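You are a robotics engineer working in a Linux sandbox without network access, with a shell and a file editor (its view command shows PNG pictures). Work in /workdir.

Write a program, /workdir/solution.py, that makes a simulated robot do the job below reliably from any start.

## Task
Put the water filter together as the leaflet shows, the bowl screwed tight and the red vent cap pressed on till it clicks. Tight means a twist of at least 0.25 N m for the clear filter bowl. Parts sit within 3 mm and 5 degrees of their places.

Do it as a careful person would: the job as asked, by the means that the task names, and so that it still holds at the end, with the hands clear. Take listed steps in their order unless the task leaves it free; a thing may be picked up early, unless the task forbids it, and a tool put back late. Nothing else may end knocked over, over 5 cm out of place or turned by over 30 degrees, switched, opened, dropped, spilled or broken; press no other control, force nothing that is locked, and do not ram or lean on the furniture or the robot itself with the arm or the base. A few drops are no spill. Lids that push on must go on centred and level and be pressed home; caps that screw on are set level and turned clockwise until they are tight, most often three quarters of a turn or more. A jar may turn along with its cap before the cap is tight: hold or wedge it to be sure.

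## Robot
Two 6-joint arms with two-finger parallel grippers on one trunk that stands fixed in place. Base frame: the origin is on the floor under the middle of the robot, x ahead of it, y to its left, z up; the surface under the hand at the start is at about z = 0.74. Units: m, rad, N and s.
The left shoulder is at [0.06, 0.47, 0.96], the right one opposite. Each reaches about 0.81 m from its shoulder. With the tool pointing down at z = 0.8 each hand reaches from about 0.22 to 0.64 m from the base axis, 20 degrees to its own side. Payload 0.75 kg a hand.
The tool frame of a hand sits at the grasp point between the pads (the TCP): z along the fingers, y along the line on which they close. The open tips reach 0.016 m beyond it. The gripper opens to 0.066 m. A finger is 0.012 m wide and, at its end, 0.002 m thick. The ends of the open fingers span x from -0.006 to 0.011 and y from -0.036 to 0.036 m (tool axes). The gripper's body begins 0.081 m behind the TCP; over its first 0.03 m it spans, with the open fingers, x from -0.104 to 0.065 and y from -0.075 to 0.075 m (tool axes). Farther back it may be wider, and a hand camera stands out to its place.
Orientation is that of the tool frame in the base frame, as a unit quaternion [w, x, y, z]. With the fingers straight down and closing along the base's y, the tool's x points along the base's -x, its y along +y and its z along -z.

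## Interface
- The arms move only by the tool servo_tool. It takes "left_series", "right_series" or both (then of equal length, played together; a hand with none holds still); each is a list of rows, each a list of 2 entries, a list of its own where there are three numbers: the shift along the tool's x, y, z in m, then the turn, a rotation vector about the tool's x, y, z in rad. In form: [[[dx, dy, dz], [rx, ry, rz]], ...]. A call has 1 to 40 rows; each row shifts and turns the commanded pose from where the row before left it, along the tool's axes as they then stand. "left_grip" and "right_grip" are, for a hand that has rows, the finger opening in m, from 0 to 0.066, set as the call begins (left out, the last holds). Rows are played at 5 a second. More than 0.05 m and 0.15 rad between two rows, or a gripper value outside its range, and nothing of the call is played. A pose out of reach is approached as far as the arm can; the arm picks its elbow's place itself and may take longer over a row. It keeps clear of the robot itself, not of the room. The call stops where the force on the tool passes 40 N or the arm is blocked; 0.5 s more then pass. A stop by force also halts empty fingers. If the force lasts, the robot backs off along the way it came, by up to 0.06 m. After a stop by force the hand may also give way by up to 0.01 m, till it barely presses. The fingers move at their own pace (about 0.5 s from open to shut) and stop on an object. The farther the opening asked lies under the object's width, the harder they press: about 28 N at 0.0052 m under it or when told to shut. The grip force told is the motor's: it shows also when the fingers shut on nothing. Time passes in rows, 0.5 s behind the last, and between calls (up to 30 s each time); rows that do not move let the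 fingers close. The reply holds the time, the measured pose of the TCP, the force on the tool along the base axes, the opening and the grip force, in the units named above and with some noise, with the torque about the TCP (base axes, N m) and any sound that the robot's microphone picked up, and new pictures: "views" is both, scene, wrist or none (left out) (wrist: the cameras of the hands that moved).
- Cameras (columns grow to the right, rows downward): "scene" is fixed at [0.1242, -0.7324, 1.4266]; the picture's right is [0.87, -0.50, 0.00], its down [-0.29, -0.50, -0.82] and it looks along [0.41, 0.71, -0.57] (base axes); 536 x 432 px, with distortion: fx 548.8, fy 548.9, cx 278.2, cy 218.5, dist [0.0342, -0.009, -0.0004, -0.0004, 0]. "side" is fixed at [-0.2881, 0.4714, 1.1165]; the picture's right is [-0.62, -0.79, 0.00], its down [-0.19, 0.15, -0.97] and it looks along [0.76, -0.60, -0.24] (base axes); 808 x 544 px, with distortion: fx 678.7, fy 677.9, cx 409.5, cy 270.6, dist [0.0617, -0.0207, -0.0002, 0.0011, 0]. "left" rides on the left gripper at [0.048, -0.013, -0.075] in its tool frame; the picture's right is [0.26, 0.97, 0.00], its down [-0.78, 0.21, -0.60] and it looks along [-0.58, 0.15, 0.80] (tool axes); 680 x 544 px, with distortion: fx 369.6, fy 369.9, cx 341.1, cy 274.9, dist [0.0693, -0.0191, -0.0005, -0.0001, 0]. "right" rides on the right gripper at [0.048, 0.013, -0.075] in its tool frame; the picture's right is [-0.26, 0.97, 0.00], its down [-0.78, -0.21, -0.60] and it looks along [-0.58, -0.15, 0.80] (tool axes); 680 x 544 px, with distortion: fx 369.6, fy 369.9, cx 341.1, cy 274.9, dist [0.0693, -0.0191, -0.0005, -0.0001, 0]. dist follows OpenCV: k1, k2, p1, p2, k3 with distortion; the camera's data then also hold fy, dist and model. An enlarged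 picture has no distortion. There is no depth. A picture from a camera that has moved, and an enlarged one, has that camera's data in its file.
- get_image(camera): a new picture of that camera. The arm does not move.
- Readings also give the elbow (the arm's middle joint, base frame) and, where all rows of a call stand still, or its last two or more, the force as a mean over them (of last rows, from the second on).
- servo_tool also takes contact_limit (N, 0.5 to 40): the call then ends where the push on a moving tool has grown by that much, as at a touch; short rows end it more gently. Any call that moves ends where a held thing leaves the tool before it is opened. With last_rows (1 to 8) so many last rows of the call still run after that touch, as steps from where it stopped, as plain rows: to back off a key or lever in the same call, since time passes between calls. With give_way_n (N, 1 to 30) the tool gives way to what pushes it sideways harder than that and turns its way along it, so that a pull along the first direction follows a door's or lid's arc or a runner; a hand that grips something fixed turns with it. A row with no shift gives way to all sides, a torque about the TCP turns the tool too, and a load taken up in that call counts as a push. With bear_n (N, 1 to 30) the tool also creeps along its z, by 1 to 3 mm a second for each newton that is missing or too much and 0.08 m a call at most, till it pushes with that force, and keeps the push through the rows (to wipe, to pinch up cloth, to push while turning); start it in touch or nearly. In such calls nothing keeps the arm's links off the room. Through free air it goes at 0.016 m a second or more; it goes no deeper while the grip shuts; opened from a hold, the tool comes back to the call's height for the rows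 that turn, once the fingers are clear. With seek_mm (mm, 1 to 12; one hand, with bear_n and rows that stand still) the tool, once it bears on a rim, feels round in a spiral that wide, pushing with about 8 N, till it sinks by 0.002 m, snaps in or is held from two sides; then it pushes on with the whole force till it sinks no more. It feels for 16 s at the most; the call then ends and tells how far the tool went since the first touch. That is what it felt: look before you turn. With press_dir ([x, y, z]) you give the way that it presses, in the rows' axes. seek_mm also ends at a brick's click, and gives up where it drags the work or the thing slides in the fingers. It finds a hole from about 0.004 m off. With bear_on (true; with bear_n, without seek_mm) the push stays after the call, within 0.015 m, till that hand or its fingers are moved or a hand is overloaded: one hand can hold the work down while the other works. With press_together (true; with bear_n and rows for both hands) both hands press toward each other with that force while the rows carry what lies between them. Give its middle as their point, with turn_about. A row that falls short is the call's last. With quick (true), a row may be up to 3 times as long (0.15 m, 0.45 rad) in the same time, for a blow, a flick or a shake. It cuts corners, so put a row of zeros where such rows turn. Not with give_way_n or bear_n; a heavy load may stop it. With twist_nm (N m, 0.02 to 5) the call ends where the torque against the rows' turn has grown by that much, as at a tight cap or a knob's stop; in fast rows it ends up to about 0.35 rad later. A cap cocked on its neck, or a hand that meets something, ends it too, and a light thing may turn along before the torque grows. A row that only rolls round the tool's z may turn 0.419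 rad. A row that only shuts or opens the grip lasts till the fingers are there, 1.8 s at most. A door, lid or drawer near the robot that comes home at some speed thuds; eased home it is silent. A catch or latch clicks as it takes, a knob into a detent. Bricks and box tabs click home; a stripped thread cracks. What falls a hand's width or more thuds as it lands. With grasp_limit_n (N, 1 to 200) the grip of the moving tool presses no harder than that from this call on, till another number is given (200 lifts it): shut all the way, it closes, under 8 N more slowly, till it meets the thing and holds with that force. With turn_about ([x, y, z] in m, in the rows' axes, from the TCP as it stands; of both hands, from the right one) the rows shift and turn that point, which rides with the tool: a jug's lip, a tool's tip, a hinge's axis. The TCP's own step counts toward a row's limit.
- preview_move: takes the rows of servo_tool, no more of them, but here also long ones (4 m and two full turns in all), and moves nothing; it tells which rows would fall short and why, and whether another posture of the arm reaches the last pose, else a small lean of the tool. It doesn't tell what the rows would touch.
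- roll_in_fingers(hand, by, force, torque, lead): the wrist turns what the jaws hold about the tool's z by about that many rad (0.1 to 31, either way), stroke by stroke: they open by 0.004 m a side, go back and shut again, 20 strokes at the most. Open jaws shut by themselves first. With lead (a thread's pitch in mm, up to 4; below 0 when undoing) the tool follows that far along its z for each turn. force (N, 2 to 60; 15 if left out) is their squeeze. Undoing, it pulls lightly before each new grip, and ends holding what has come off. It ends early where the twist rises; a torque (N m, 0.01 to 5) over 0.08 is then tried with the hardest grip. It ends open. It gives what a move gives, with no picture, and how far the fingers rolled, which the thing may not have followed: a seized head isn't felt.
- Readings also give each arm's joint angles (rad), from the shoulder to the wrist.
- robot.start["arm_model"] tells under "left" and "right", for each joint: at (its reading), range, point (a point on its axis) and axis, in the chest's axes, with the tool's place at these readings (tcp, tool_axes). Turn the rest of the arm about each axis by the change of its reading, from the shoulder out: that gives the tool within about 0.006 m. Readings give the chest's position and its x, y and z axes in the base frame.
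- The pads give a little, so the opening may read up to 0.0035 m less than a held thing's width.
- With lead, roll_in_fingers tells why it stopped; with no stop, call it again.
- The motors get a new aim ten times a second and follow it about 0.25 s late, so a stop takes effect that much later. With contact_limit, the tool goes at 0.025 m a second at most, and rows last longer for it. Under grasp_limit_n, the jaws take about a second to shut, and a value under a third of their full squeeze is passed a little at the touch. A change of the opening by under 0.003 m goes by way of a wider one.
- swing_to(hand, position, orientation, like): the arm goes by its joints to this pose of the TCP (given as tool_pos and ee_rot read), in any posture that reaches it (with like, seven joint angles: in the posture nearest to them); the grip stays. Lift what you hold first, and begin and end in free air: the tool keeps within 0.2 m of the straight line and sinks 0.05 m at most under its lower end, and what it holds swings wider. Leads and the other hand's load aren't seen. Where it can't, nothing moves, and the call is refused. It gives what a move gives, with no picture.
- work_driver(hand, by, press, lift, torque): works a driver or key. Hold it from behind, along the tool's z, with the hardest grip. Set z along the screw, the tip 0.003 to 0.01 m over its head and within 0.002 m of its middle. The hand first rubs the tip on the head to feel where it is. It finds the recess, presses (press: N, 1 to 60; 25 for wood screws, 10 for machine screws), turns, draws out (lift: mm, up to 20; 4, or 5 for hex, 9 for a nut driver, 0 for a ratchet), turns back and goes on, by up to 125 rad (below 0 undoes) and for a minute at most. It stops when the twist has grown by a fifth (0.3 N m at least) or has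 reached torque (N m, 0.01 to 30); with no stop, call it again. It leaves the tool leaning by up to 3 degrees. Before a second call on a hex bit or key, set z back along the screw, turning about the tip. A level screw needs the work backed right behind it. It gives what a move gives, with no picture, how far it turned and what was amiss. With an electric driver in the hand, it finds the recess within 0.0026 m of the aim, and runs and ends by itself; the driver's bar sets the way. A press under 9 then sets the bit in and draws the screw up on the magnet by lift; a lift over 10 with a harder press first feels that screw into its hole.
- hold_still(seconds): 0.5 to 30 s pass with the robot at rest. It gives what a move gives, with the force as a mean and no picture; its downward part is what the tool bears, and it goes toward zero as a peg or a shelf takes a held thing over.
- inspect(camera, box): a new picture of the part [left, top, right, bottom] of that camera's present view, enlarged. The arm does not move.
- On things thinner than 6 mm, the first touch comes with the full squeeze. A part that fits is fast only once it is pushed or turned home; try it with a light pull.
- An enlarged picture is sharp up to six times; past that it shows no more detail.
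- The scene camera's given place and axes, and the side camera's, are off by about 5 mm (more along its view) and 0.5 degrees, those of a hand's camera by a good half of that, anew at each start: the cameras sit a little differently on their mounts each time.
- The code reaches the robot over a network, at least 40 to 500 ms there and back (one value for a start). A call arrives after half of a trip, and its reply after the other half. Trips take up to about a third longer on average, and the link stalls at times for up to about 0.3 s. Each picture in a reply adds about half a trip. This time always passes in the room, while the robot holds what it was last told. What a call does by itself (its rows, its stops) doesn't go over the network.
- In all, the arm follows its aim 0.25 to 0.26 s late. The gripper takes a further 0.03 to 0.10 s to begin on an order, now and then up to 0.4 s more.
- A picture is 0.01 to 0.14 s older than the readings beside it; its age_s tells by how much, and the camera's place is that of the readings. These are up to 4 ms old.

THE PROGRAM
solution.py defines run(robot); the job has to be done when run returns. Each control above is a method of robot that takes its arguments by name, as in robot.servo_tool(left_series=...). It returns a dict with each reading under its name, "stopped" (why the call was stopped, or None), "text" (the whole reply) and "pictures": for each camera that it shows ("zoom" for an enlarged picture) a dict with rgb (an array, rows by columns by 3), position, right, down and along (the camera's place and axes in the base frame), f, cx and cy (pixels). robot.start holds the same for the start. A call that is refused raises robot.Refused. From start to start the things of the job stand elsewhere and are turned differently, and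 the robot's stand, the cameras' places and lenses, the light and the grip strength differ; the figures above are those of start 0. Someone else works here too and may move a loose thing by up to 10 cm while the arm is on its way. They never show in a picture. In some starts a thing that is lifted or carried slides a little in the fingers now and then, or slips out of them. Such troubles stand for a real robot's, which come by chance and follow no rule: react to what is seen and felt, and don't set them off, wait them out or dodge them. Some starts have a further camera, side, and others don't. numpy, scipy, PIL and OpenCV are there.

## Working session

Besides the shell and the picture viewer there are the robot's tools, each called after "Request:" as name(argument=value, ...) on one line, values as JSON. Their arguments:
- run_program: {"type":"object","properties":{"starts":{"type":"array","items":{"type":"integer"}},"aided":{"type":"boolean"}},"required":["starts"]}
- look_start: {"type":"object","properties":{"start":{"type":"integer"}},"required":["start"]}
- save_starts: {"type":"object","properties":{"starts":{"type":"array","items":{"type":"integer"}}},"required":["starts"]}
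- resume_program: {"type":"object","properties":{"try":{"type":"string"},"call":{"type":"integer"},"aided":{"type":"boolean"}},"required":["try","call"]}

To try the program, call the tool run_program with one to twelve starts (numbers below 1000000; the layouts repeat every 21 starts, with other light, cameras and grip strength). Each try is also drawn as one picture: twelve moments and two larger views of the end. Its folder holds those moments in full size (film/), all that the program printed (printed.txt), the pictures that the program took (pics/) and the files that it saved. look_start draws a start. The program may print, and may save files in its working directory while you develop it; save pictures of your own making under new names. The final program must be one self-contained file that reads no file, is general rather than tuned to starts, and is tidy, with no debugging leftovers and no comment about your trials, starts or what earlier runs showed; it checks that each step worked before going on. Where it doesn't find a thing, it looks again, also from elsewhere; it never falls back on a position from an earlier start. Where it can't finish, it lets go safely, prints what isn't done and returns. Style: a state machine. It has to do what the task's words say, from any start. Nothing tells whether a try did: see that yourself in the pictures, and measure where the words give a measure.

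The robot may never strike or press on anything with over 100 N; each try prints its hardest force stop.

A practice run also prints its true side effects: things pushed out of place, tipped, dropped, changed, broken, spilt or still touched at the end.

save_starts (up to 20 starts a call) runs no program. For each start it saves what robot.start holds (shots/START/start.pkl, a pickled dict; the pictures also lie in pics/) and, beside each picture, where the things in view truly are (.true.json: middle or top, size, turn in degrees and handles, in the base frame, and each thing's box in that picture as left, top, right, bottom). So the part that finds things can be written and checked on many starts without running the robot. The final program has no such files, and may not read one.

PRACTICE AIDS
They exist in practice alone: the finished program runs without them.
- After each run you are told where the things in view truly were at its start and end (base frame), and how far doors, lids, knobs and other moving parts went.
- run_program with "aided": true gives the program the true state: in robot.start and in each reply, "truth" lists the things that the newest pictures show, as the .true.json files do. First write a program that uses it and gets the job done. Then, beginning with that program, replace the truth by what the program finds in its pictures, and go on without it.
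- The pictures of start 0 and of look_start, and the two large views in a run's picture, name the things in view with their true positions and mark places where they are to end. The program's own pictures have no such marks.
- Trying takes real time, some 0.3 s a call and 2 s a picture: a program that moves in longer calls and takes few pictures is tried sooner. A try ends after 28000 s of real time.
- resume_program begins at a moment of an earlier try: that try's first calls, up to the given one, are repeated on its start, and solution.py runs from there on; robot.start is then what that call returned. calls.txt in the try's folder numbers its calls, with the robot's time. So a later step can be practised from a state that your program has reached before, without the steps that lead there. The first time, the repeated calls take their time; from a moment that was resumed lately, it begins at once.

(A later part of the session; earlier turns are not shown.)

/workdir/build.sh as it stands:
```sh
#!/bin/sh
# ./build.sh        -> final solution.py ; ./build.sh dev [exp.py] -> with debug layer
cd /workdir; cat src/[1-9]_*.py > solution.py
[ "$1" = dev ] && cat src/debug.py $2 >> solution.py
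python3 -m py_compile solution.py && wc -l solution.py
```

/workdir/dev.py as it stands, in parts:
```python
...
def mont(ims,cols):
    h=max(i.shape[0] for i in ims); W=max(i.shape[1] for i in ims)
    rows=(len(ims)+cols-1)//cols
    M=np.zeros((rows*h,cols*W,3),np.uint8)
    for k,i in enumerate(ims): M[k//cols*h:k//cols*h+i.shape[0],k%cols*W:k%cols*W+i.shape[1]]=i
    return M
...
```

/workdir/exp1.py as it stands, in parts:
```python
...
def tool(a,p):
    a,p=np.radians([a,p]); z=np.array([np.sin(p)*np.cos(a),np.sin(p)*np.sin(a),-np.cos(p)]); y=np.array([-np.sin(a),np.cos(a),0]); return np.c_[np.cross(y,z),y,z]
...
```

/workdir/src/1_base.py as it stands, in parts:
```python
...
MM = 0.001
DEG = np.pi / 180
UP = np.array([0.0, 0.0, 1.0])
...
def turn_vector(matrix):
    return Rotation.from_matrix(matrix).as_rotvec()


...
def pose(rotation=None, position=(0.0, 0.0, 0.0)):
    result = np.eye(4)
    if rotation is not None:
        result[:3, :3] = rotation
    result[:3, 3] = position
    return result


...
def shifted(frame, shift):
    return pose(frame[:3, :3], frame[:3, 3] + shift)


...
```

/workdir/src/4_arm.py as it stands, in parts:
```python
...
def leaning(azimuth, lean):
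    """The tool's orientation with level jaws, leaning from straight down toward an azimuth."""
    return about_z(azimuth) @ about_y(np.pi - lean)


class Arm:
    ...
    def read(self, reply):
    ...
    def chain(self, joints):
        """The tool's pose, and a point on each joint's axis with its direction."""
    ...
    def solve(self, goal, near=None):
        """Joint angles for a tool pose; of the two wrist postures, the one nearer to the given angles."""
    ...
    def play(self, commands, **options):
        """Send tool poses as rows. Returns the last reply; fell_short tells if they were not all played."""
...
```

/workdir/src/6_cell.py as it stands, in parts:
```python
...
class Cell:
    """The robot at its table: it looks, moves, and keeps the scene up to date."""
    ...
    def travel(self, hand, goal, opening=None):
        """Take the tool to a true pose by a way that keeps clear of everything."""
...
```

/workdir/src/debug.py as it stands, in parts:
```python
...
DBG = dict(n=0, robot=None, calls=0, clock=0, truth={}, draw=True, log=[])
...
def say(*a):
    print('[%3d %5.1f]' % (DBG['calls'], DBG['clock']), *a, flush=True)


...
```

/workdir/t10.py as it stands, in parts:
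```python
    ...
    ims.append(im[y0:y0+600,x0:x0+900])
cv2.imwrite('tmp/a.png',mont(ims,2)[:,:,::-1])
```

View /workdir/runs/007_start1/film.png

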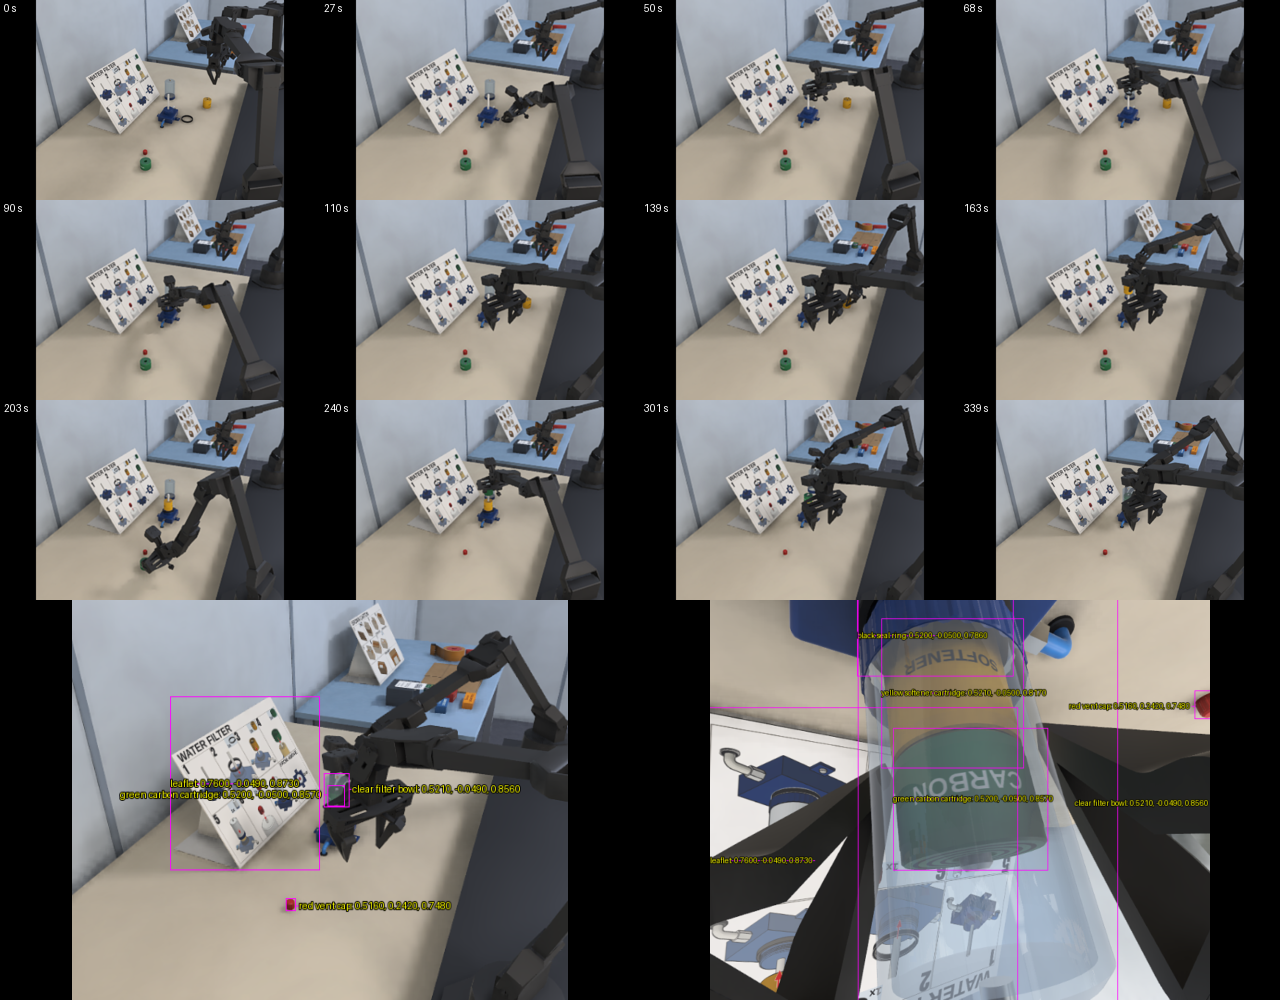

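```bash
cd /workdir; cat > m.py <<'E'
import sys,glob,cv2,numpy as np
from dev import mont
run=sorted(glob.glob('runs/'+sys.argv[1]+'*'))[-1]; fs=[]
for pat in sys.argv[2:]:
    g=sorted(glob.glob(f'{run}/{pat}'))or sorted(glob.glob(f'{run}/d{pat}*.jpg'))
    fs+=g[:1] if '*' not in pat else g
ims=[]
for f in fs:
    im=cv2.imread(f)
    if f.endswith('png') and ('left' in f or 'right' in f): im=im[::-1,::-1].copy()
    k=(680 if len(fs)<=4 else 560 if len(fs)<=9 else 420)/im.shape[1]; im=cv2.resize(im,None,fx=k,fy=k,interpolation=cv2.INTER_AREA)
    cv2.putText(im,f.split('/')[-1],(4,im.shape[0]-6),0,.45,(0,255,255),1); ims.append(im)
cv2.imwrite('tmp/a.png',mont(ims,min(len(ims),2 if len(fs)<=4 else 3 if len(fs)<=9 else 4)))
E
python3 m.py 007 016 018 '042*ring*' '049*ring*' '056*ring*' 073 075 '099*yellow*' '191*bowl*'; grep -n ">>\|closed" runs/007_start1/printed.txt | tail -42 | cut -c1-150
```

```text
133:[ 66 125.8]   >> yellow est [ 358.7 -224.9  764. ] tilt 0.0 foot-head [-158.1 -174.     0. ] | true(66) [ 362. -223.  764.] tilt 0 yaw 169.0
141:[ 73 135.3]   >> yellow est [ 358.7 -224.8  764. ] tilt 0.0 foot-head [-158.1 -173.9    0. ] | true(73) [ 362. -223.  764.] tilt 0 yaw 169.0
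142:[ 74 137.6] closed 0.0425 30.8
144:[ 75 138.8]   >> yellow est [ 358.7 -224.8  764. ] tilt 0.0 foot-head [-158.1 -173.9    0. ] | true(75) [ 362. -225.  764.] tilt 0 yaw 169.0
148:[ 77 142.3]   >> yellow est [ 358.1 -225.2  793.6] tilt 0.0 foot-head [-158.6 -174.3   29.7] | true(77) [ 361. -225.  793.] tilt 0 yaw 169.0
154:[ 79 147.6]   >> yellow est [ 463.9 -101.9  908.1] tilt 0.9 foot-head [-53.1 -51.3 144.1] | true(79) [ 467. -101.  907.] tilt 1 yaw -158.0
163:[ 85 156.7]   >> yellow est [492.1 -71.3 910.5] tilt 0.5 foot-head [-24.9 -20.6 146.5] | true(85) [497. -72. 911.] tilt 1 yaw -158.0
171:[ 90 164.3]   >> yellow est [516.9 -51.  909.1] tilt 0.1 foot-head [  0.1  -0.3 145.1] | true(90) [522. -51. 909.] tilt 0 yaw -158.0
181:[ 97 174.0]   >> yellow est [517.4 -49.5 904.3] tilt 0.4 foot-head [  0.7   1.4 140.3] | true(97) [522. -50. 904.] tilt 0 yaw -158.0
186:[ 99 177.6]   >> yellow est [519.7 -49.4 885.2] tilt 6.4 foot-head [  0.8  -0.2 121.4] | true(99) [521. -50. 888.] tilt 3 yaw -158.0
191:[101 182.1]   >> yellow est [519.  -49.3 823.9] tilt 0.7 foot-head [ 2.2  1.8 60. ] | true(101) [520. -50. 826.] tilt 2 yaw -158.0
196:[103 185.9]   >> yellow est [517.9 -49.9 820.1] tilt 0.1 foot-head [ 1.   0.8 56.1] | true(103) [520. -50. 821.] tilt 2 yaw -157.0
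200:[106 192.0]   >> yellow est [517.2 -51.  817.2] tilt 0.2 foot-head [ 0.4 -0.  53.2] | true(106) [521. -50. 817.] tilt 0 yaw -156.0
205:[109 201.2]   >> green est [477.  312.4 756. ] tilt 0.0 foot-head [-39.9 363.4   0. ] | true(109) [480. 314. 756.] tilt 0 yaw 60.0
209:[112 205.7]   >> green est [476.9 312.5 756. ] tilt 0.0 foot-head [-40.  363.4   0. ] | true(112) [480. 314. 756.] tilt 0 yaw 60.0
212:[114 208.6]   >> green est [476.9 312.6 756. ] tilt 0.0 foot-head [-40.  363.5   0. ] | true(114) [480. 314. 756.] tilt 0 yaw 60.0
216:[117 212.7]   >> green est [476.9 312.6 756. ] tilt 0.1 foot-head [-39.9 363.6   0. ] | true(117) [480. 314. 756.] tilt 0 yaw 60.0
217:[118 215.0] closed 0.0418 31.1
219:[119 216.1]   >> green est [477.9 312.4 756.1] tilt 1.1 foot-head [-39.3 363.5   0.1] | true(119) [481. 314. 756.] tilt 0 yaw 60.0
223:[121 219.3]   >> green est [479.  312.5 783.4] tilt 0.5 foot-head [-37.9 363.5  27.5] | true(121) [482. 314. 784.] tilt 0 yaw 60.0
230:[123 224.6]   >> green est [471.4   2.3 902.5] tilt 0.3 foot-head [-45.4  53.4 146.6] | true(123) [475.   3. 903.] tilt 0 yaw 32.0
236:[126 229.6]   >> green est [496.4 -27.8 903.3] tilt 0.2 foot-head [-20.4  23.3 147.3] | true(126) [500. -27. 904.] tilt 0 yaw 32.0
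242:[129 234.3]   >> green est [516.7 -51.7 900.7] tilt 0.1 foot-head [ -0.2  -0.6 144.8] | true(129) [520. -51. 901.] tilt 0 yaw 32.0
252:[136 243.9]   >> green est [516.7 -50.1 895. ] tilt 0.2 foot-head [ -0.2   0.9 139.1] | true(136) [520. -49. 895.] tilt 0 yaw 32.0
257:[138 247.2]   >> green est [517.9 -52.3 889.3] tilt 1.1 foot-head [  0.9  -1.  133.4] | true(138) [521. -51. 890.] tilt 1 yaw 32.0
262:[140 250.7]   >> green est [520.5 -54.8 880.1] tilt 1.6 foot-head [  4.   -4.  124.1] | true(140) [523. -53. 883.] tilt 20 yaw 30.0
267:[142 255.3]   >> green est [521.  -55.5 879.8] tilt 2.2 foot-head [  4.6  -4.8 123.8] | true(142) [523. -53. 883.] tilt 22 yaw 30.0
271:[145 261.6]   >> green est [517.  -50.6 856.9] tilt 0.6 foot-head [  0.3   0.4 100.9] | true(145) [520. -50. 857.] tilt 0 yaw 30.0
277:[148 270.6]   >> bowl est [ 580.7 -245.2  799.3] tilt 0.0 foot-head [  63.9 -194.3    0. ] | true(148) [ 584. -244.  799.] tilt 0 yaw -175.0
280:[150 274.0]   >> bowl est [ 580.8 -245.2  799.3] tilt 0.0 foot-head [  64.1 -194.3    0. ] | true(150) [ 584. -244.  799.] tilt 0 yaw -175.0
287:[156 283.3]   >> bowl est [ 580.8 -245.1  799.3] tilt 0.0 foot-head [  64.  -194.2    0. ] | true(156) [ 584. -244.  799.] tilt 0 yaw -175.0
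290:[158 286.2]   >> bowl est [ 580.6 -245.2  799.3] tilt 0.0 foot-head [  63.9 -194.2    0.1] | true(158) [ 584. -244.  799.] tilt 0 yaw -175.0
291:[159 288.1] closed 0.0572 30.8
293:[160 289.2]   >> bowl est [ 581.1 -245.3  799.9] tilt 0.1 foot-head [  64.3 -194.3    0.6] | true(160) [ 585. -244.  800.] tilt 0 yaw -175.0
297:[162 292.6]   >> bowl est [ 580.1 -244.9  821.7] tilt 2.1 foot-head [  61.4 -194.9   22.5] | true(162) [ 583. -245.  822.] tilt 1 yaw -176.0
302:[164 297.1]   >> bowl est [ 465.6 -100.4  948.4] tilt 0.3 foot-head [-51.1 -49.6 149.1] | true(164) [ 468. -100.  948.] tilt 2 yaw -171.0
305:[166 300.8]   >> bowl est [495.9 -72.1 947.6] tilt 0.4 foot-head [-20.4 -21.  148.4] | true(166) [499. -72. 948.] tilt 2 yaw -171.0
309:[169 305.6]   >> bowl est [517.4 -51.2 944.3] tilt 0.2 foot-head [  0.4   0.  145.1] | true(169) [520. -51. 945.] tilt 1 yaw -171.0
317:[176 315.2]   >> bowl est [516.9 -49.9 938.2] tilt 0.1 foot-head [  0.2   1.1 138.9] | true(176) [520. -50. 938.] tilt 1 yaw -171.0
320:[178 318.6]   >> bowl est [517.5 -52.1 924.2] tilt 0.2 foot-head [  0.5  -1.  125. ] | true(178) [520. -52. 924.] tilt 1 yaw -171.0
331:[184 328.0]   >> bowl est [515.5 -51.8 857.2] tilt 0.9 foot-head [-1.3  0.1 58. ] | true(184) [519. -51. 858.] tilt 1 yaw -171.0
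343:[191 338.2]   >> bowl est [516.6 -51.  855.2] tilt 0.4 foot-head [ 0.2  0.2 56. ] | true(191) [521. -49. 856.] tilt 1 yaw -171.0
```

View /workdir/tmp/a.png

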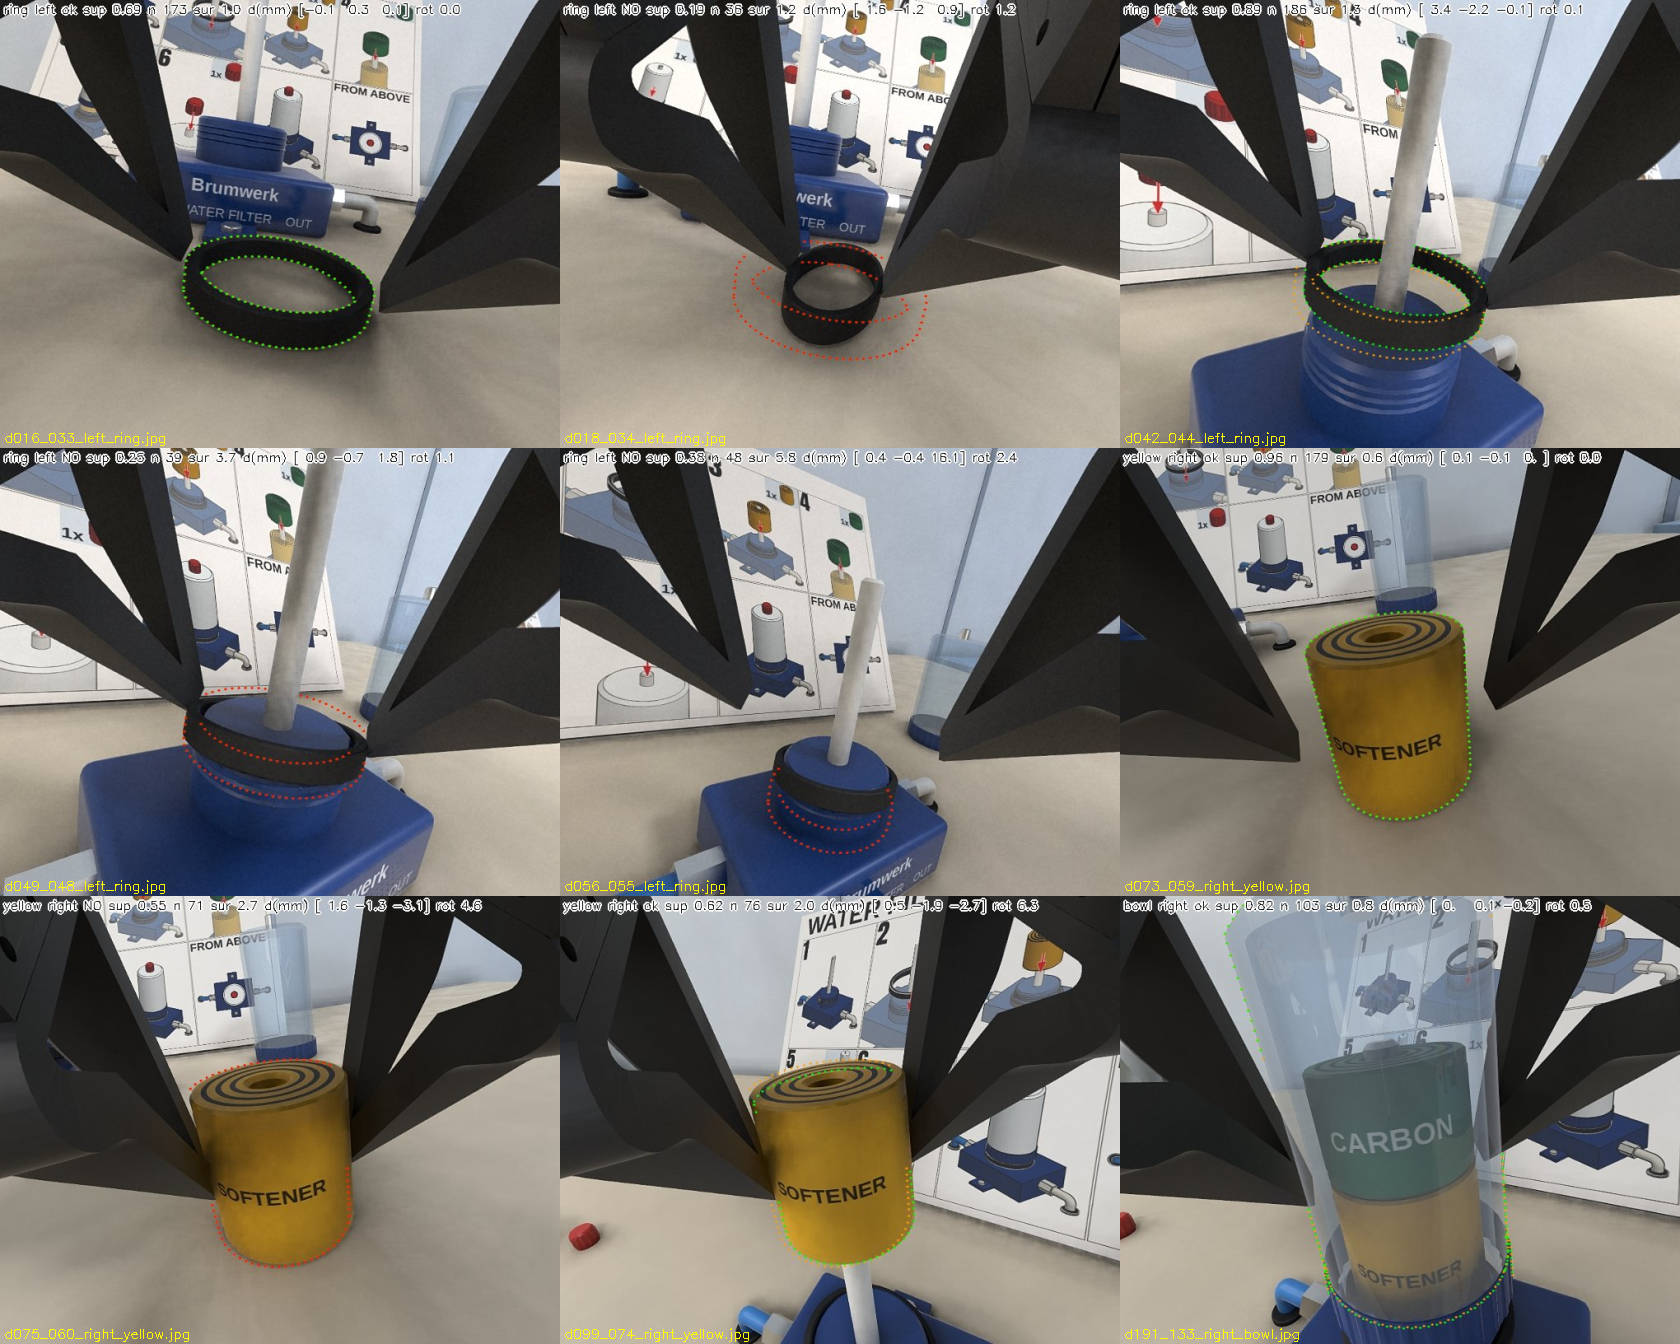

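```bash
cd /workdir
cat > e2.py <<'E'


def experiment(robot):
    cell = Cell(robot); arm = cell.arms['right']
    goal = pose(leaning(42 * DEG, 30 * DEG), [.45, -.12, .93]); q0 = arm.solve(goal)
    def show(tag, aim):
        say(tag, 'aim-q0', np.round((aim - q0) * 1e3, 1), 'q-q0', np.round((arm.joints - q0) * 1e3, 1), 'aim-q', np.round((aim - arm.joints) * 1e3, 1), 'raw', np.round((np.array(DBG['last']['right_joint angles'])[arm.REAL_JOINTS] * arm.signs - q0) * 1e3).astype(int))
    x, y, z, w = Rotation.from_matrix(goal[:3, :3]).as_quat()
    like = np.zeros(7); like[arm.REAL_JOINTS] = q0 * arm.signs
    r = robot.swing_to(hand='right', position=goal[:3, 3].tolist(), orientation=[w, x, y, z], like=like.tolist()); arm.read(r); arm.command = goal
    show('swing', q0)
    for t in (1, 3, 10):
        arm.read(robot.hold_still(seconds=t)); show('hold %d' % t, q0)
    for k in list(range(3, 25, 3)) + list(range(21, -37, -3)) + list(range(-33, 13, 3)):
        aim = q0 + k * 1e-3
        arm.play([arm.chain(aim)[0]] * 2); show('step', aim)
    for t in (1, 3, 10):
        arm.read(robot.hold_still(seconds=t)); show('hold %d' % t, aim)
    for sign in (1, -1, 1, -1):
        for size in (.1, .04):
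            arm.play([arm.chain(q0 + sign * k * size)[0] for k in (.3, .6, 1, 1, .8, .6, .4, .2, 0, 0)]); show('from %+.2f' % (sign * size), q0)
            arm.read(robot.hold_still(seconds=1)); show('hold', q0)
    for sign in (1, -1, 1, -1):
        arm.play([arm.chain(q0 + sign * (-1) ** (k // 2) * .04 * (1 - k // 2 / 12))[0] for k in range(26)]); show('dither', q0)
E
./build.sh dev e2.py
```

```text
1390 solution.py
```

Request:
run_program(starts=[1], aided=true)

```text
start 1: the program ran to its end; ended at 166 s after 71 calls; force stops 0; side effects: none; picture: runs/008_start1/film.png
truly, at the start (base frame, m): black seal ring middle [0.425, -0.067, 0.744], turned 76.0 degrees; yellow softener cartridge middle [0.362, -0.223, 0.764], turned 169.0 degrees; green carbon cartridge middle [0.48, 0.314, 0.756], turned 60.0 degrees; clear filter bowl middle [0.584, -0.244, 0.799], turned -175.0 degrees; red vent cap middle [0.516, 0.242, 0.748], turned 163.0 degrees
truly, at the end (base frame, m): black seal ring middle [0.425, -0.067, 0.744], turned 76.0 degrees; yellow softener cartridge middle [0.362, -0.223, 0.764], turned 169.0 degrees; green carbon cartridge middle [0.48, 0.314, 0.756], turned 60.0 degrees; clear filter bowl middle [0.584, -0.244, 0.799], turned -175.0 degrees; red vent cap middle [0.516, 0.242, 0.748], turned 163.0 degrees; leaflet middle [0.76, -0.049, 0.873], turned -94.0 degrees
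. 0. 0. 0. 0.] q-q0 [ 5.  29.6 17.  -6.7  1.6 12.5] aim-q [ -5.  -29.6 -17.    6.7  -1.6 -12.5] raw [ 5 28 17 -5 -1 11]
[ 56 107.4] from -0.10 aim-q0 [0. 0. 0. 0. 0. 0.] q-q0 [-5.6  2.   4.2  4.2  1.8 -9.8] aim-q [ 5.6 -2.  -4.2 -4.2 -1.8  9.8] raw [-4  2  3  1  3 -8]
[ 57 109.3] hold aim-q0 [0. 0. 0. 0. 0. 0.] q-q0 [-4.2  2.   6.5  0.8  2.5 -5.5] aim-q [ 4.2 -2.  -6.5 -0.8 -2.5  5.5] raw [-4  2  5  3  3 -8]
[ 58 112.2] from -0.04 aim-q0 [0. 0. 0. 0. 0. 0.] q-q0 [-0.9  3.3  6.1 -3.3 -8.9 -2.9] aim-q [ 0.9 -3.3 -6.1  3.3  8.9  2.9] raw [ 0  4  5 -4 -6 -1]
[ 59 114.1] hold aim-q0 [0. 0. 0. 0. 0. 0.] q-q0 [-0.3  5.1  5.1 -6.1 -6.7  0.3] aim-q [ 0.3 -5.1 -5.1  6.1  6.7 -0.3] raw [ 0  4  5 -4 -6 -1]
[ 60 117.2] from +0.10 aim-q0 [0. 0. 0. 0. 0. 0.] q-q0 [ 0.8 32.2 19.1 -0.2  0.8  2. ] aim-q [ -0.8 -32.2 -19.1   0.2  -0.8  -2. ] raw [ 1 32 17  0  3  1]
[ 61 119.2] hold aim-q0 [0. 0. 0. 0. 0. 0.] q-q0 [ 0.3 30.5 18.8 -0.  -3.8  0.6] aim-q [ -0.3 -30.5 -18.8   0.    3.8  -0.6] raw [ 1 32 17  0 -3  1]
[ 62 122.1] from +0.04 aim-q0 [0. 0. 0. 0. 0. 0.] q-q0 [-0.8 26.1 23.9 11.5  1.7 -7.4] aim-q [  0.8 -26.1 -23.9 -11.5  -1.7   7.4] raw [ 1 27 22  8  3 -6]
[ 63 124.0] hold aim-q0 [0. 0. 0. 0. 0. 0.] q-q0 [ 1.4 24.9 23.6  4.3  0.4 -0.4] aim-q [ -1.4 -24.9 -23.6  -4.3  -0.4   0.4] raw [ 1 25 20  8  3 -6]
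[ 64 127.1] from -0.10 aim-q0 [0. 0. 0. 0. 0. 0.] q-q0 [ 2.4  2.4  8.2 -4.9 -4.1  6.8] aim-q [-2.4 -2.4 -8.2  4.9  4.1 -6.8] raw [ 3  2  8 -4 -3  4]
[ 65 129.0] hold aim-q0 [0. 0. 0. 0. 0. 0.] q-q0 [ 1.3  2.6  9.4 -1.9 -3.5  1.8] aim-q [-1.3 -2.6 -9.4  1.9  3.5 -1.8] raw [ 3  2  8 -4 -3  4]
[ 66 132.0] from -0.04 aim-q0 [0. 0. 0. 0. 0. 0.] q-q0 [-3.5  2.2  4.1  0.1 -1.9 -5. ] aim-q [ 3.5 -2.2 -4.1 -0.1  1.9  5. ] raw [-2  2  5  1 -3 -6]
[ 67 133.9] hold aim-q0 [0. 0. 0. 0. 0. 0.] q-q0 [-3.9  2.6  6.8  0.4 -5.  -5.6] aim-q [ 3.9 -2.6 -6.8 -0.4  5.   5.6] raw [-2  2  5  1 -3 -5]
[ 68 141.8] dither aim-q0 [0. 0. 0. 0. 0. 0.] q-q0 [ 3.3 20.7  4.6  5.2  1.  -4. ] aim-q [ -3.3 -20.7  -4.6  -5.2  -1.    4. ] raw [ 5 20  3  5  3 -3]
[ 69 149.7] dither aim-q0 [0. 0. 0. 0. 0. 0.] q-q0 [-2.3 19.1 13.   1.9  2.2 -2.1] aim-q [  2.3 -19.1 -13.   -1.9  -2.2   2.1] raw [ 0 18 13  1  1 -1]
[ 70 157.7] dither aim-q0 [0. 0. 0. 0. 0. 0.] q-q0 [ 0.5 16.2 16.1 -6.7 -1.1  8.4] aim-q [ -0.5 -16.2 -16.1   6.7   1.1  -8.4] raw [ 1 16 15 -4  1  4]
[ 71 165.6] dither aim-q0 [0. 0. 0. 0. 0. 0.] q-q0 [-2.  20.2  7.6  0.7 -4.6  2.1] aim-q [  2.  -20.2  -7.6  -0.7   4.6  -2.1] raw [ 0 20  5  1 -3  2]
```

```bash
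cd /workdir; head -56 runs/008_start1/printed.txt | sed -E 's/aim-q0 \[ *([-0-9.]+)[^]]*\]/aim \1/; s/aim-q \[[^]]*\]//' | cut -c1-130
```

```text
[  0   0.0]      obs right right ok sup 0.62 n 119 sur 3.0 d(mm) [-2.   0.7  1.9] rot 0.4
[  0   0.0]      obs left left ok sup 0.61 n 118 sur 1.6 d(mm) [-0.4 -0.6  1.1] rot 0.3
[  1   2.5] swing aim 0. q-q0 [ 3.1  5.1 -0.3 -6.  10.5  6.2]  raw [ 3  6 -2 -4 11  4]
[  2   4.4] hold 1 aim 0. q-q0 [ 2.   7.7  0.2 -3.2  9.5  1.4]  raw [ 3  7  0 -2 11  1]
[  3   8.3] hold 3 aim 0. q-q0 [ 1.5  8.7  1.  -1.9  9.8  0.9]  raw [ 3  9  0 -2 10  1]
[  4  19.2] hold 10 aim 0. q-q0 [ 0.5 10.6  2.6  0.1  8.2 -1.4]  raw [ 3 11  1 -2  8  1]
[  5  20.5] step aim 3. q-q0 [ 1.2 11.   7.8  1.9  1.7 -0. ]  raw [ 3 11  6  1  4  1]
[  6  21.9] step aim 6. q-q0 [ 2.  11.6  9.5 11.   5.6 -2.6]  raw [ 3 11  8  8  6  1]
[  7  23.2] step aim 9. q-q0 [ 7.6 15.4 13.8  2.5  5.  12. ]  raw [ 8 16 13  3  6  9]
[  8  24.6] step aim 12. q-q0 [ 9.8 16.1 18.9  7.6  5.9 13.5]  raw [10 16 19 10  6  9]
[  9  25.9] step aim 15. q-q0 [12.7 23.1 20.3  7.4 19.  18.7]  raw [14 23 19  8 20 18]
[ 10  27.2] step aim 18. q-q0 [16.7 24.3 19.5  9.2 21.4 23.5]  raw [17 25 19 10 20 21]
[ 11  28.6] step aim 21. q-q0 [18.9 25.8 25.2 13.3 19.1 25.6]  raw [19 27 24 15 20 23]
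[ 12  29.9] step aim 24. q-q0 [19.9 28.2 29.3 24.5 20.6 19.8]  raw [22 28 27 22 22 21]
[ 13  31.2] step aim 21. q-q0 [20.9 28.9 29.7 23.6 24.5 20.2]  raw [22 28 27 24 27 20]
[ 14  32.5] step aim 18. q-q0 [19.2 28.6 30.1 23.9 22.2 17.6]  raw [20 28 27 24 25 18]
[ 15  33.9] step aim 15. q-q0 [16.3 28.6 29.3 23.6 19.4 14.8]  raw [17 28 27 21 22 16]
[ 16  35.2] step aim 12. q-q0 [14.8 28.2 28.9 13.9 11.9 16.4]  raw [15 28 26 14 15 16]
[ 17  36.5] step aim 9. q-q0 [13.6 28.9 23.   6.8 13.  15.4]  raw [15 28 22  7 13 16]
[ 18  37.8] step aim 6. q-q0 [11.5 28.3 18.4 -1.6 12.1 16.3]  raw [12 28 17 -2 13 14]
[ 19  39.1] step aim 3. q-q0 [ 4.5 28.5 12.8  1.6 13.5  6.4]  raw [ 5 28 13  5 13  2]
[ 20  40.5] step aim 0. q-q0 [ 2.4 27.5 13.5  8.3  2.6 -4.7]  raw [ 3 27 12  5  4 -1]
[ 21  41.8] step aim -3. q-q0 [ 1.5 26.8 11.  -7.9  3.3 -0.2]  raw [ 3 27 10 -7  4 -1]
[ 22  43.1] step aim -6. q-q0 [-2.4 25.9  4.4 -5.3  2.5 -8.5]  raw [ 0 27  3 -7  4 -6]
[ 23  44.5] step aim -9. q-q0 [ -5.7  22.3   3.3 -10.    0.1  -9.4]  raw [ -4  21   1 -12   1  -6]
[ 24  45.8] step aim -12. q-q0 [ -9.4  21.2  -3.3 -11.2   0.  -13.1]  raw [ -9  21  -4 -12   1 -13]
[ 25  47.1] step aim -15. q-q0 [-12.3  19.9  -5.6 -11.8  -8.9 -17.1]  raw [-11  20  -6 -12 -10 -17]
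[ 26  48.4] step aim -18. q-q0 [-16.5  16.9  -8.7 -11.5 -10.4 -24.2]  raw [-16  16  -9 -12 -11 -24]
[ 27  49.8] step aim -21. q-q0 [-21.7  14.5 -16.2 -14.8 -10.7 -22.2]  raw [-21  14 -18 -16 -11 -22]
[ 28  51.1] step aim -24. q-q0 [-22.   10.3 -17.5 -26.4 -15.1 -17.5]  raw [-21  11 -18 -26 -13 -17]
[ 29  52.4] step aim -27. q-q0 [-24.6   7.4 -18.5 -26.9 -14.9 -25.2]  raw [-25   7 -20 -25 -15 -27]
[ 30  53.7] step aim -30. q-q0 [-26.7   2.9 -24.3 -24.7 -19.4 -32.3]  raw [-27   2 -25 -25 -22 -33]
[ 31  55.1] step aim -33. q-q0 [-29.3   0.8 -24.7 -31.6 -21.7 -31.1]  raw [-28   0 -27 -32 -22 -34]
[ 32  56.4] step aim -36. q-q0 [-33.2  -4.9 -25.7 -29.3 -34.  -40.6]  raw [-32  -5 -27 -30 -34 -41]
[ 33  57.7] step aim -33. q-q0 [-33.2  -5.2 -26.6 -41.2 -33.6 -24.3]  raw [-32  -5 -27 -46 -32 -20]
[ 34  59.0] step aim -30. q-q0 [-32.   -6.4 -24.3 -31.4 -36.9 -32.1]  raw [-30  -7 -27 -33 -34 -31]
[ 35  60.4] step aim -27. q-q0 [-27.7  -5.5 -25.3 -32.6 -28.5 -23.7]  raw [-27  -7 -27 -35 -27 -22]
[ 36  61.7] step aim -24. q-q0 [-24.4  -6.3 -23.3 -34.  -23.3 -16.1]  raw [-23  -7 -27 -33 -20 -19]
[ 37  63.0] step aim -21. q-q0 [-22.6  -5.7 -24.  -32.3 -17.9 -15.5]  raw [-21  -7 -25 -32 -17 -17]
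[ 38  64.3] step aim -18. q-q0 [-22.5  -6.7 -18.1 -13.4 -16.2 -22.4]  raw [-21  -7 -21 -12 -15 -20]
[ 39  65.7] step aim -15. q-q0 [-15.4  -5.7 -11.  -24.6 -16.7  -4.5]  raw [-14  -5 -13 -23 -15  -6]
[ 40  67.0] step aim -12. q-q0 [-15.   -4.9 -12.8 -15.2  -9.4  -7.5]  raw [-14  -5 -13 -16 -11  -6]
[ 41  68.3] step aim -9. q-q0 [-13.4  -4.6  -3.7  -4.1 -12.6 -17.1]  raw [-13  -5  -6  -4 -11 -19]
[ 42  69.7] step aim -6. q-q0 [-12.2  -1.1  -1.6  -2.1 -10.2 -13.8]  raw [-11  -1  -2  -4 -10 -12]
[ 43  71.0] step aim -3. q-q0 [-3.5  0.2  0.9 -4.3 -4.4 -2.8]  raw [-2  0  1 -5 -4 -3]
[ 44  72.3] step aim 0. q-q0 [-0.3  3.4  2.2 -6.8 -0.3  5.4]  raw [ 0  4  1 -4 -1  2]
[ 45  73.6] step aim 3. q-q0 [ 2.8  6.6 10.   0.5  1.5  7. ]  raw [ 5  7  8 -4  3  9]
[ 46  75.0] step aim 6. q-q0 [ 3.7  9.4 12.1  5.8  3.2  9.1]  raw [ 5 11  8  5  8 11]
[ 47  76.3] step aim 9. q-q0 [ 7.2 13.5 10.3  3.1  9.9 10.5]  raw [ 8 13 10  5 11  7]
[ 48  77.6] step aim 12. q-q0 [11.3 18.3 14.4  7.8 16.6 15.6]  raw [12 18 13  7 17 16]
[ 49  79.5] hold 1 aim 12. q-q0 [11.3 18.5 14.9  8.6 16.2 13.2]  raw [12 20 13  7 17 16]
[ 50  83.4] hold 3 aim 12. q-q0 [10.9 19.2 14.2 10.1 17.9 11.9]  raw [12 20 13  7 17 16]
[ 51  94.3] hold 10 aim 12. q-q0 [11.7 21.3 14.1  7.6 18.4 14.3]  raw [14 21 13  7 18 16]
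[ 52  97.5] from +0.10 aim 0. q-q0 [ 0.8 31.7 16.1  9.   2.2 -4.2]  raw [ 1 32 13  8  6 -3]
[ 53  99.4] hold aim 0. q-q0 [ 1.4 31.5 13.3  6.6  3.1 -0. ]  raw [ 1 32 12  8  4 -3]
[ 54 102.3] from +0.04 aim 0. q-q0 [ 5.  30.5 18.7 -5.5  0.9 11.6]  raw [ 5 30 19 -5  1 11]
```

```bash
cd /workdir; cat > e2.py <<'E'


def experiment(robot):
    cell = Cell(robot); arm = cell.arms['right']
    goal = pose(leaning(42 * DEG, 30 * DEG), [.45, -.12, .93]); q0 = arm.solve(goal)
    cell.travel('right', goal); C = arm.command
    def series(tag, f, n=8):
        E = []
        for k in range(n):
            f(k); E.append(np.r_[C[:3, :3].T @ (arm.tool[:3, 3] - C[:3, 3]) / MM, turn_vector(C[:3, :3].T @ arm.tool[:3, :3]) * 1e3])
        E = np.array(E); say(tag, 'mean', E.mean(0).round(1), 'sd', E.std(0).round(2), 'y', E[:, 1].round(1), 'x', E[:, 0].round(1))
    series('hold', lambda k: arm.read(robot.hold_still(seconds=.5)))
    series('zero1', lambda k: arm.read(robot.servo_tool(right_series=[[[0, 0, 0], [0, 0, 0]]])))
    series('zero5', lambda k: arm.read(robot.servo_tool(right_series=[[[0, 0, 0], [0, 0, 0]]] * 5)))
    series('tiny', lambda k: arm.read(robot.servo_tool(right_series=[[[0, 0, 1e-5 * (-1) ** k], [0, 0, 0]]])))
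    up = shifted(C, .03 * UP)
    def down(n, still, **kw):
        arm.play([up]); arm.play([shifted(C, .03 * UP * s) for s in np.linspace(1, 0, n + 1)[1:]] + [C] * still, **kw)
    series('down 1+0', lambda k: down(1, 0))
    series('down 3+0', lambda k: down(3, 0))
    series('down 3+2', lambda k: down(3, 2))
    series('down 15+0', lambda k: down(15, 0))
    series('down 3+10', lambda k: down(3, 10))
    series('down 3+0 contact', lambda k: down(3, 0, contact_limit=40))
    series('down 3+0 giveway', lambda k: down(3, 0, give_way_n=30))
E
./build.sh dev e2.py
```

```text
1391 solution.py
```

Request:
run_program(starts=[1], aided=true)

```text
start 1: the program ran to its end; ended at 237 s after 145 calls; force stops 0; side effects: none; picture: runs/009_start1/film.png
truly, at the start (base frame, m): black seal ring middle [0.425, -0.067, 0.744], turned 76.0 degrees; yellow softener cartridge middle [0.362, -0.223, 0.764], turned 169.0 degrees; green carbon cartridge middle [0.48, 0.314, 0.756], turned 60.0 degrees; clear filter bowl middle [0.584, -0.244, 0.799], turned -175.0 degrees; red vent cap middle [0.516, 0.242, 0.748], turned 163.0 degrees
truly, at the end (base frame, m): black seal ring middle [0.425, -0.067, 0.744], turned 76.0 degrees; yellow softener cartridge middle [0.362, -0.223, 0.764], turned 169.0 degrees; green carbon cartridge middle [0.48, 0.314, 0.756], turned 60.0 degrees; clear filter bowl middle [0.584, -0.244, 0.799], turned -175.0 degrees; red vent cap middle [0.516, 0.242, 0.748], turned 163.0 degrees; leaflet middle [0.76, -0.049, 0.873], turned -94.0 degrees
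[  0   0.0]      obs right right ok sup 0.62 n 119 sur 3.0 d(mm) [-2.   0.7  1.9] rot 0.4
[  0   0.0]      obs left left ok sup 0.61 n 118 sur 1.6 d(mm) [-0.4 -0.6  1.1] rot 0.3
[  1   3.5]    travel right to [ 450. -120.  930.] err [ 1.3  0.2 -0.3] deg [ 0.3  0.3 -0.1] q [ 0.72  0.31  1.68  0.02  0.63 -0.01] op 65.9 cpu 0.1
[  9  14.8] hold mean [-2.9  0.5 -1.8 -4.5 -0.3  4. ] sd [0.49 0.12 0.44 0.52 1.5  0.13] y [0.4 0.6 0.6 0.5 0.5 0.4 0.3 0.3] x [-3.8 -3.4 -3.3 -2.9 -2.7 -2.5 -2.5 -2.3]
[ 17  23.8] zero1 mean [-1.9  0.1 -0.6 -4.7  2.2  4.1] sd [0.22 0.09 0.28 0.   0.   0.  ] y [0.3 0.3 0.1 0.1 0.1 0.1 0.1 0.1] x [-2.3 -2.2 -2.  -1.9 -1.8 -1.8 -1.7 -1.6]
[ 25  39.2] zero5 mean [-1.2 -0.   0.3 -4.2  2.   5.9] sd [0.22 0.08 0.26 0.   0.   0.  ] y [ 0.   0.   0.  -0.1 -0.1 -0.1 -0.1 -0.1] x [-1.5 -1.4 -1.4 -1.1 -1.  -1.  -0.9 -0.9]
[ 33  48.2] tiny mean [-0.9 -0.1  0.7 -3.5  3.5  6.1] sd [0.05 0.07 0.09 0.66 1.48 0.2 ] y [-0.1 -0.  -0.  -0.  -0.  -0.2 -0.2 -0.2] x [-0.9 -1.  -1.  -0.9 -0.9 -0.9 -0.9 -0.9]
[ 49  66.2] down 1+0 mean [-3.9 -0.  -4.3 -4.6 -2.1  5. ] sd [0.32 0.23 0.75 0.72 0.21 0.86] y [-0.2  0.1  0.2 -0.1  0.1 -0.3 -0.3  0.4] x [-4.1 -3.7 -4.  -4.1 -4.  -3.4 -3.4 -4.3]
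[ 65  87.3] down 3+0 mean [-3.5  0.2 -4.6 -4.1 -2.2  5. ] sd [0.33 0.26 0.25 0.98 0.85 0.93] y [ 0.1  0.3  0.6  0.6  0.4 -0.1 -0.1 -0. ] x [-3.8 -3.  -3.7 -3.  -3.8 -3.9 -3.4 -3.4]
[ 81 111.8] down 3+2 mean [-3.9  0.  -3.5 -3.9 -3.6  5.7] sd [0.27 0.12 0.34 0.55 0.99 1.09] y [ 0.2 -0.1 -0.   0.1 -0.1 -0.  -0.   0.2] x [-3.7 -3.6 -4.  -4.3 -4.2 -3.8 -4.  -3.5]
[ 97 152.2] down 15+0 mean [-3.7  0.5 -7.  -3.1 -2.6  6.3] sd [0.47 0.38 1.6  0.87 1.11 0.84] y [0.2 0.3 0.3 0.4 0.4 0.7 0.7 1.4] x [-4.2 -4.4 -3.6 -3.8 -3.7 -3.5 -3.2 -2.9]
[113 189.4] down 3+10 mean [-3.   2.4 -8.8 -3.9 -1.4  5. ] sd [0.43 0.42 0.67 1.19 1.4  1.15] y [1.6 1.9 2.6 2.6 2.8 2.8 2.6 2.8] x [-3.4 -2.6 -2.8 -2.9 -2.2 -3.1 -3.1 -3.7]
[129 215.4] down 3+0 contact mean [-4.3  2.9 -8.8 -4.2 -2.   4.8] sd [0.73 0.15 0.36 1.21 0.3  1.15] y [2.6 2.9 3.1 2.9 2.8 3.1 2.9 2.8] x [-4.6 -3.3 -5.3 -3.5 -3.9 -4.  -4.6 -5.3]
[145 236.6] down 3+0 giveway mean [-6.4  3.5 -7.1 -3.7 -2.   5.7] sd [0.48 0.28 1.39 1.3  0.3  1.48] y [3.1 3.3 3.2 3.5 3.5 3.8 3.8 4. ] x [-5.4 -6.3 -6.7 -6.8 -6.9 -6.7 -5.9 -6.1]
```

```bash
cd /workdir; cat > e2.py <<'E'


def experiment(robot):
    cell = Cell(robot); arm = cell.arms['right']
    goal = pose(leaning(42 * DEG, 30 * DEG), [.45, -.12, .93]); q0 = arm.solve(goal)
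    cell.travel('right', goal); arm.read(robot.hold_still(seconds=20))
    def series(tag, row, rows, n, show=(1, 3)):
        C = arm.tool; E = []
        for k in range(n):
            arm.read(robot.servo_tool(right_series=[[list(row[:3]), list(row[3:])]] * rows))
            E.append(np.r_[C[:3, :3].T @ (arm.tool[:3, 3] - C[:3, 3]) / MM, turn_vector(C[:3, :3].T @ arm.tool[:3, :3]) * 1e3])
        say(tag, *['\n     %s %s' % ('xyzabc'[i], np.array(E)[:, i].round(1)) for i in show])
        robot.servo_tool(right_series=[[[-v * rows * n / 2 for v in row[:3]], [-v * rows * n / 2 for v in row[3:]]]] * 2); arm.read(robot.hold_still(seconds=10))
    series('y 1mm', [0, .001, 0, 0, 0, 0], 1, 14)
    series('y 1.03mm', [0, .00103, 0, 0, 0, 0], 1, 14)
    series('rx 3mrad', [0, 0, 0, .003, 0, 0], 1, 14)
    series('y+rx', [0, .001, 0, .003, 0, 0], 1, 14)
    series('y 40x0.04mm', [0, .00004, 0, 0, 0, 0], 40, 4)
    series('rx 40x0.4mrad', [0, 0, 0, .0004, 0, 0], 40, 4)
    series('y 40x0.24mm', [0, .00024, 0, 0, 0, 0], 40, 4)
E
./build.sh dev e2.py
```

```text
1386 solution.py
```

Request:
run_program(starts=[1], aided=true)

```text
start 1: the program ran to its end; ended at 280 s after 84 calls; force stops 0; side effects: none; picture: runs/010_start1/film.png
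truly, at the start (base frame, m): black seal ring middle [0.425, -0.067, 0.744], turned 76.0 degrees; yellow softener cartridge middle [0.362, -0.223, 0.764], turned 169.0 degrees; green carbon cartridge middle [0.48, 0.314, 0.756], turned 60.0 degrees; clear filter bowl middle [0.584, -0.244, 0.799], turned -175.0 degrees; red vent cap middle [0.516, 0.242, 0.748], turned 163.0 degrees
truly, at the end (base frame, m): black seal ring middle [0.425, -0.067, 0.744], turned 76.0 degrees; yellow softener cartridge middle [0.362, -0.223, 0.764], turned 169.0 degrees; green carbon cartridge middle [0.48, 0.314, 0.756], turned 60.0 degrees; clear filter bowl middle [0.584, -0.244, 0.799], turned -175.0 degrees; red vent cap middle [0.516, 0.242, 0.748], turned 163.0 degrees; leaflet middle [0.76, -0.049, 0.873], turned -94.0 degrees
[  0   0.0]      obs right right ok sup 0.62 n 119 sur 3.0 d(mm) [-2.   0.7  1.9] rot 0.4
[  0   0.0]      obs left left ok sup 0.61 n 118 sur 1.6 d(mm) [-0.4 -0.6  1.1] rot 0.3
[  1   3.2]    travel right to [ 450. -120.  930.] err [ 0.8  0.1 -0.4] deg [ 0.3  0.3 -0.3] q [ 0.72  0.31  1.68  0.02  0.63 -0.01] op 65.9 cpu 0.0
[ 16  39.9] y 1mm 
     y [-0.1 -0.1  1.5  2.7  3.5  4.7  4.6  6.   6.9  8.7  9.7 10.1 11.9 11.9] 
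     a [ 0.   0.  -0.5 -0.5 -0.5 -0.5 -0.5 -0.5 -1.2  0.6  1.3  1.3  1.3  1.3]
[ 32  67.8] y 1.03mm 
     y [-0.  -0.   0.8  2.1  2.8  3.6  4.7  6.2  6.8  7.1  8.6 10.2 10.6 12.1] 
     a [0.  0.  2.5 2.5 2.5 2.5 2.5 2.5 2.5 2.5 4.3 4.3 4.3 2.5]
[ 48  95.8] rx 3mrad 
     y [ 0.1  0.1 -0.1 -1.6 -1.5 -2.  -2.  -1.8 -1.3 -0.6 -0.6 -0.5 -0.9 -1. ] 
     a [ 0.   0.   0.   7.9  7.9 13.2 13.2 20.4 19.2 28.3 28.3 28.3 35.8 36.3]
[ 64 123.9] y+rx 
     y [ 0.   0.  -0.1  2.   2.8  3.3  4.5  4.8  6.3  6.8  8.9  9.4 10.2 11.3] 
     a [ 0.   0.  -2.5  7.9  7.9  9.9 22.4 22.4 23.1 23.1 31.  29.2 29.2 39.5]
[ 70 171.9] y 40x0.04mm 
     y [-0.2 -0.4 -0.5 -0.6] 
     a [-2.3 -2.3 -1.8 -1.8]
[ 76 219.8] rx 40x0.4mrad 
     y [-2.5 -2.4 -2.2 -2.7] 
     a [11.5 20.2 37.6 58.2]
[ 82 267.8] y 40x0.24mm 
     y [ 5.2 13.8 21.1 28.4] 
     a [2.3 1.8 2.3 4.8]
```

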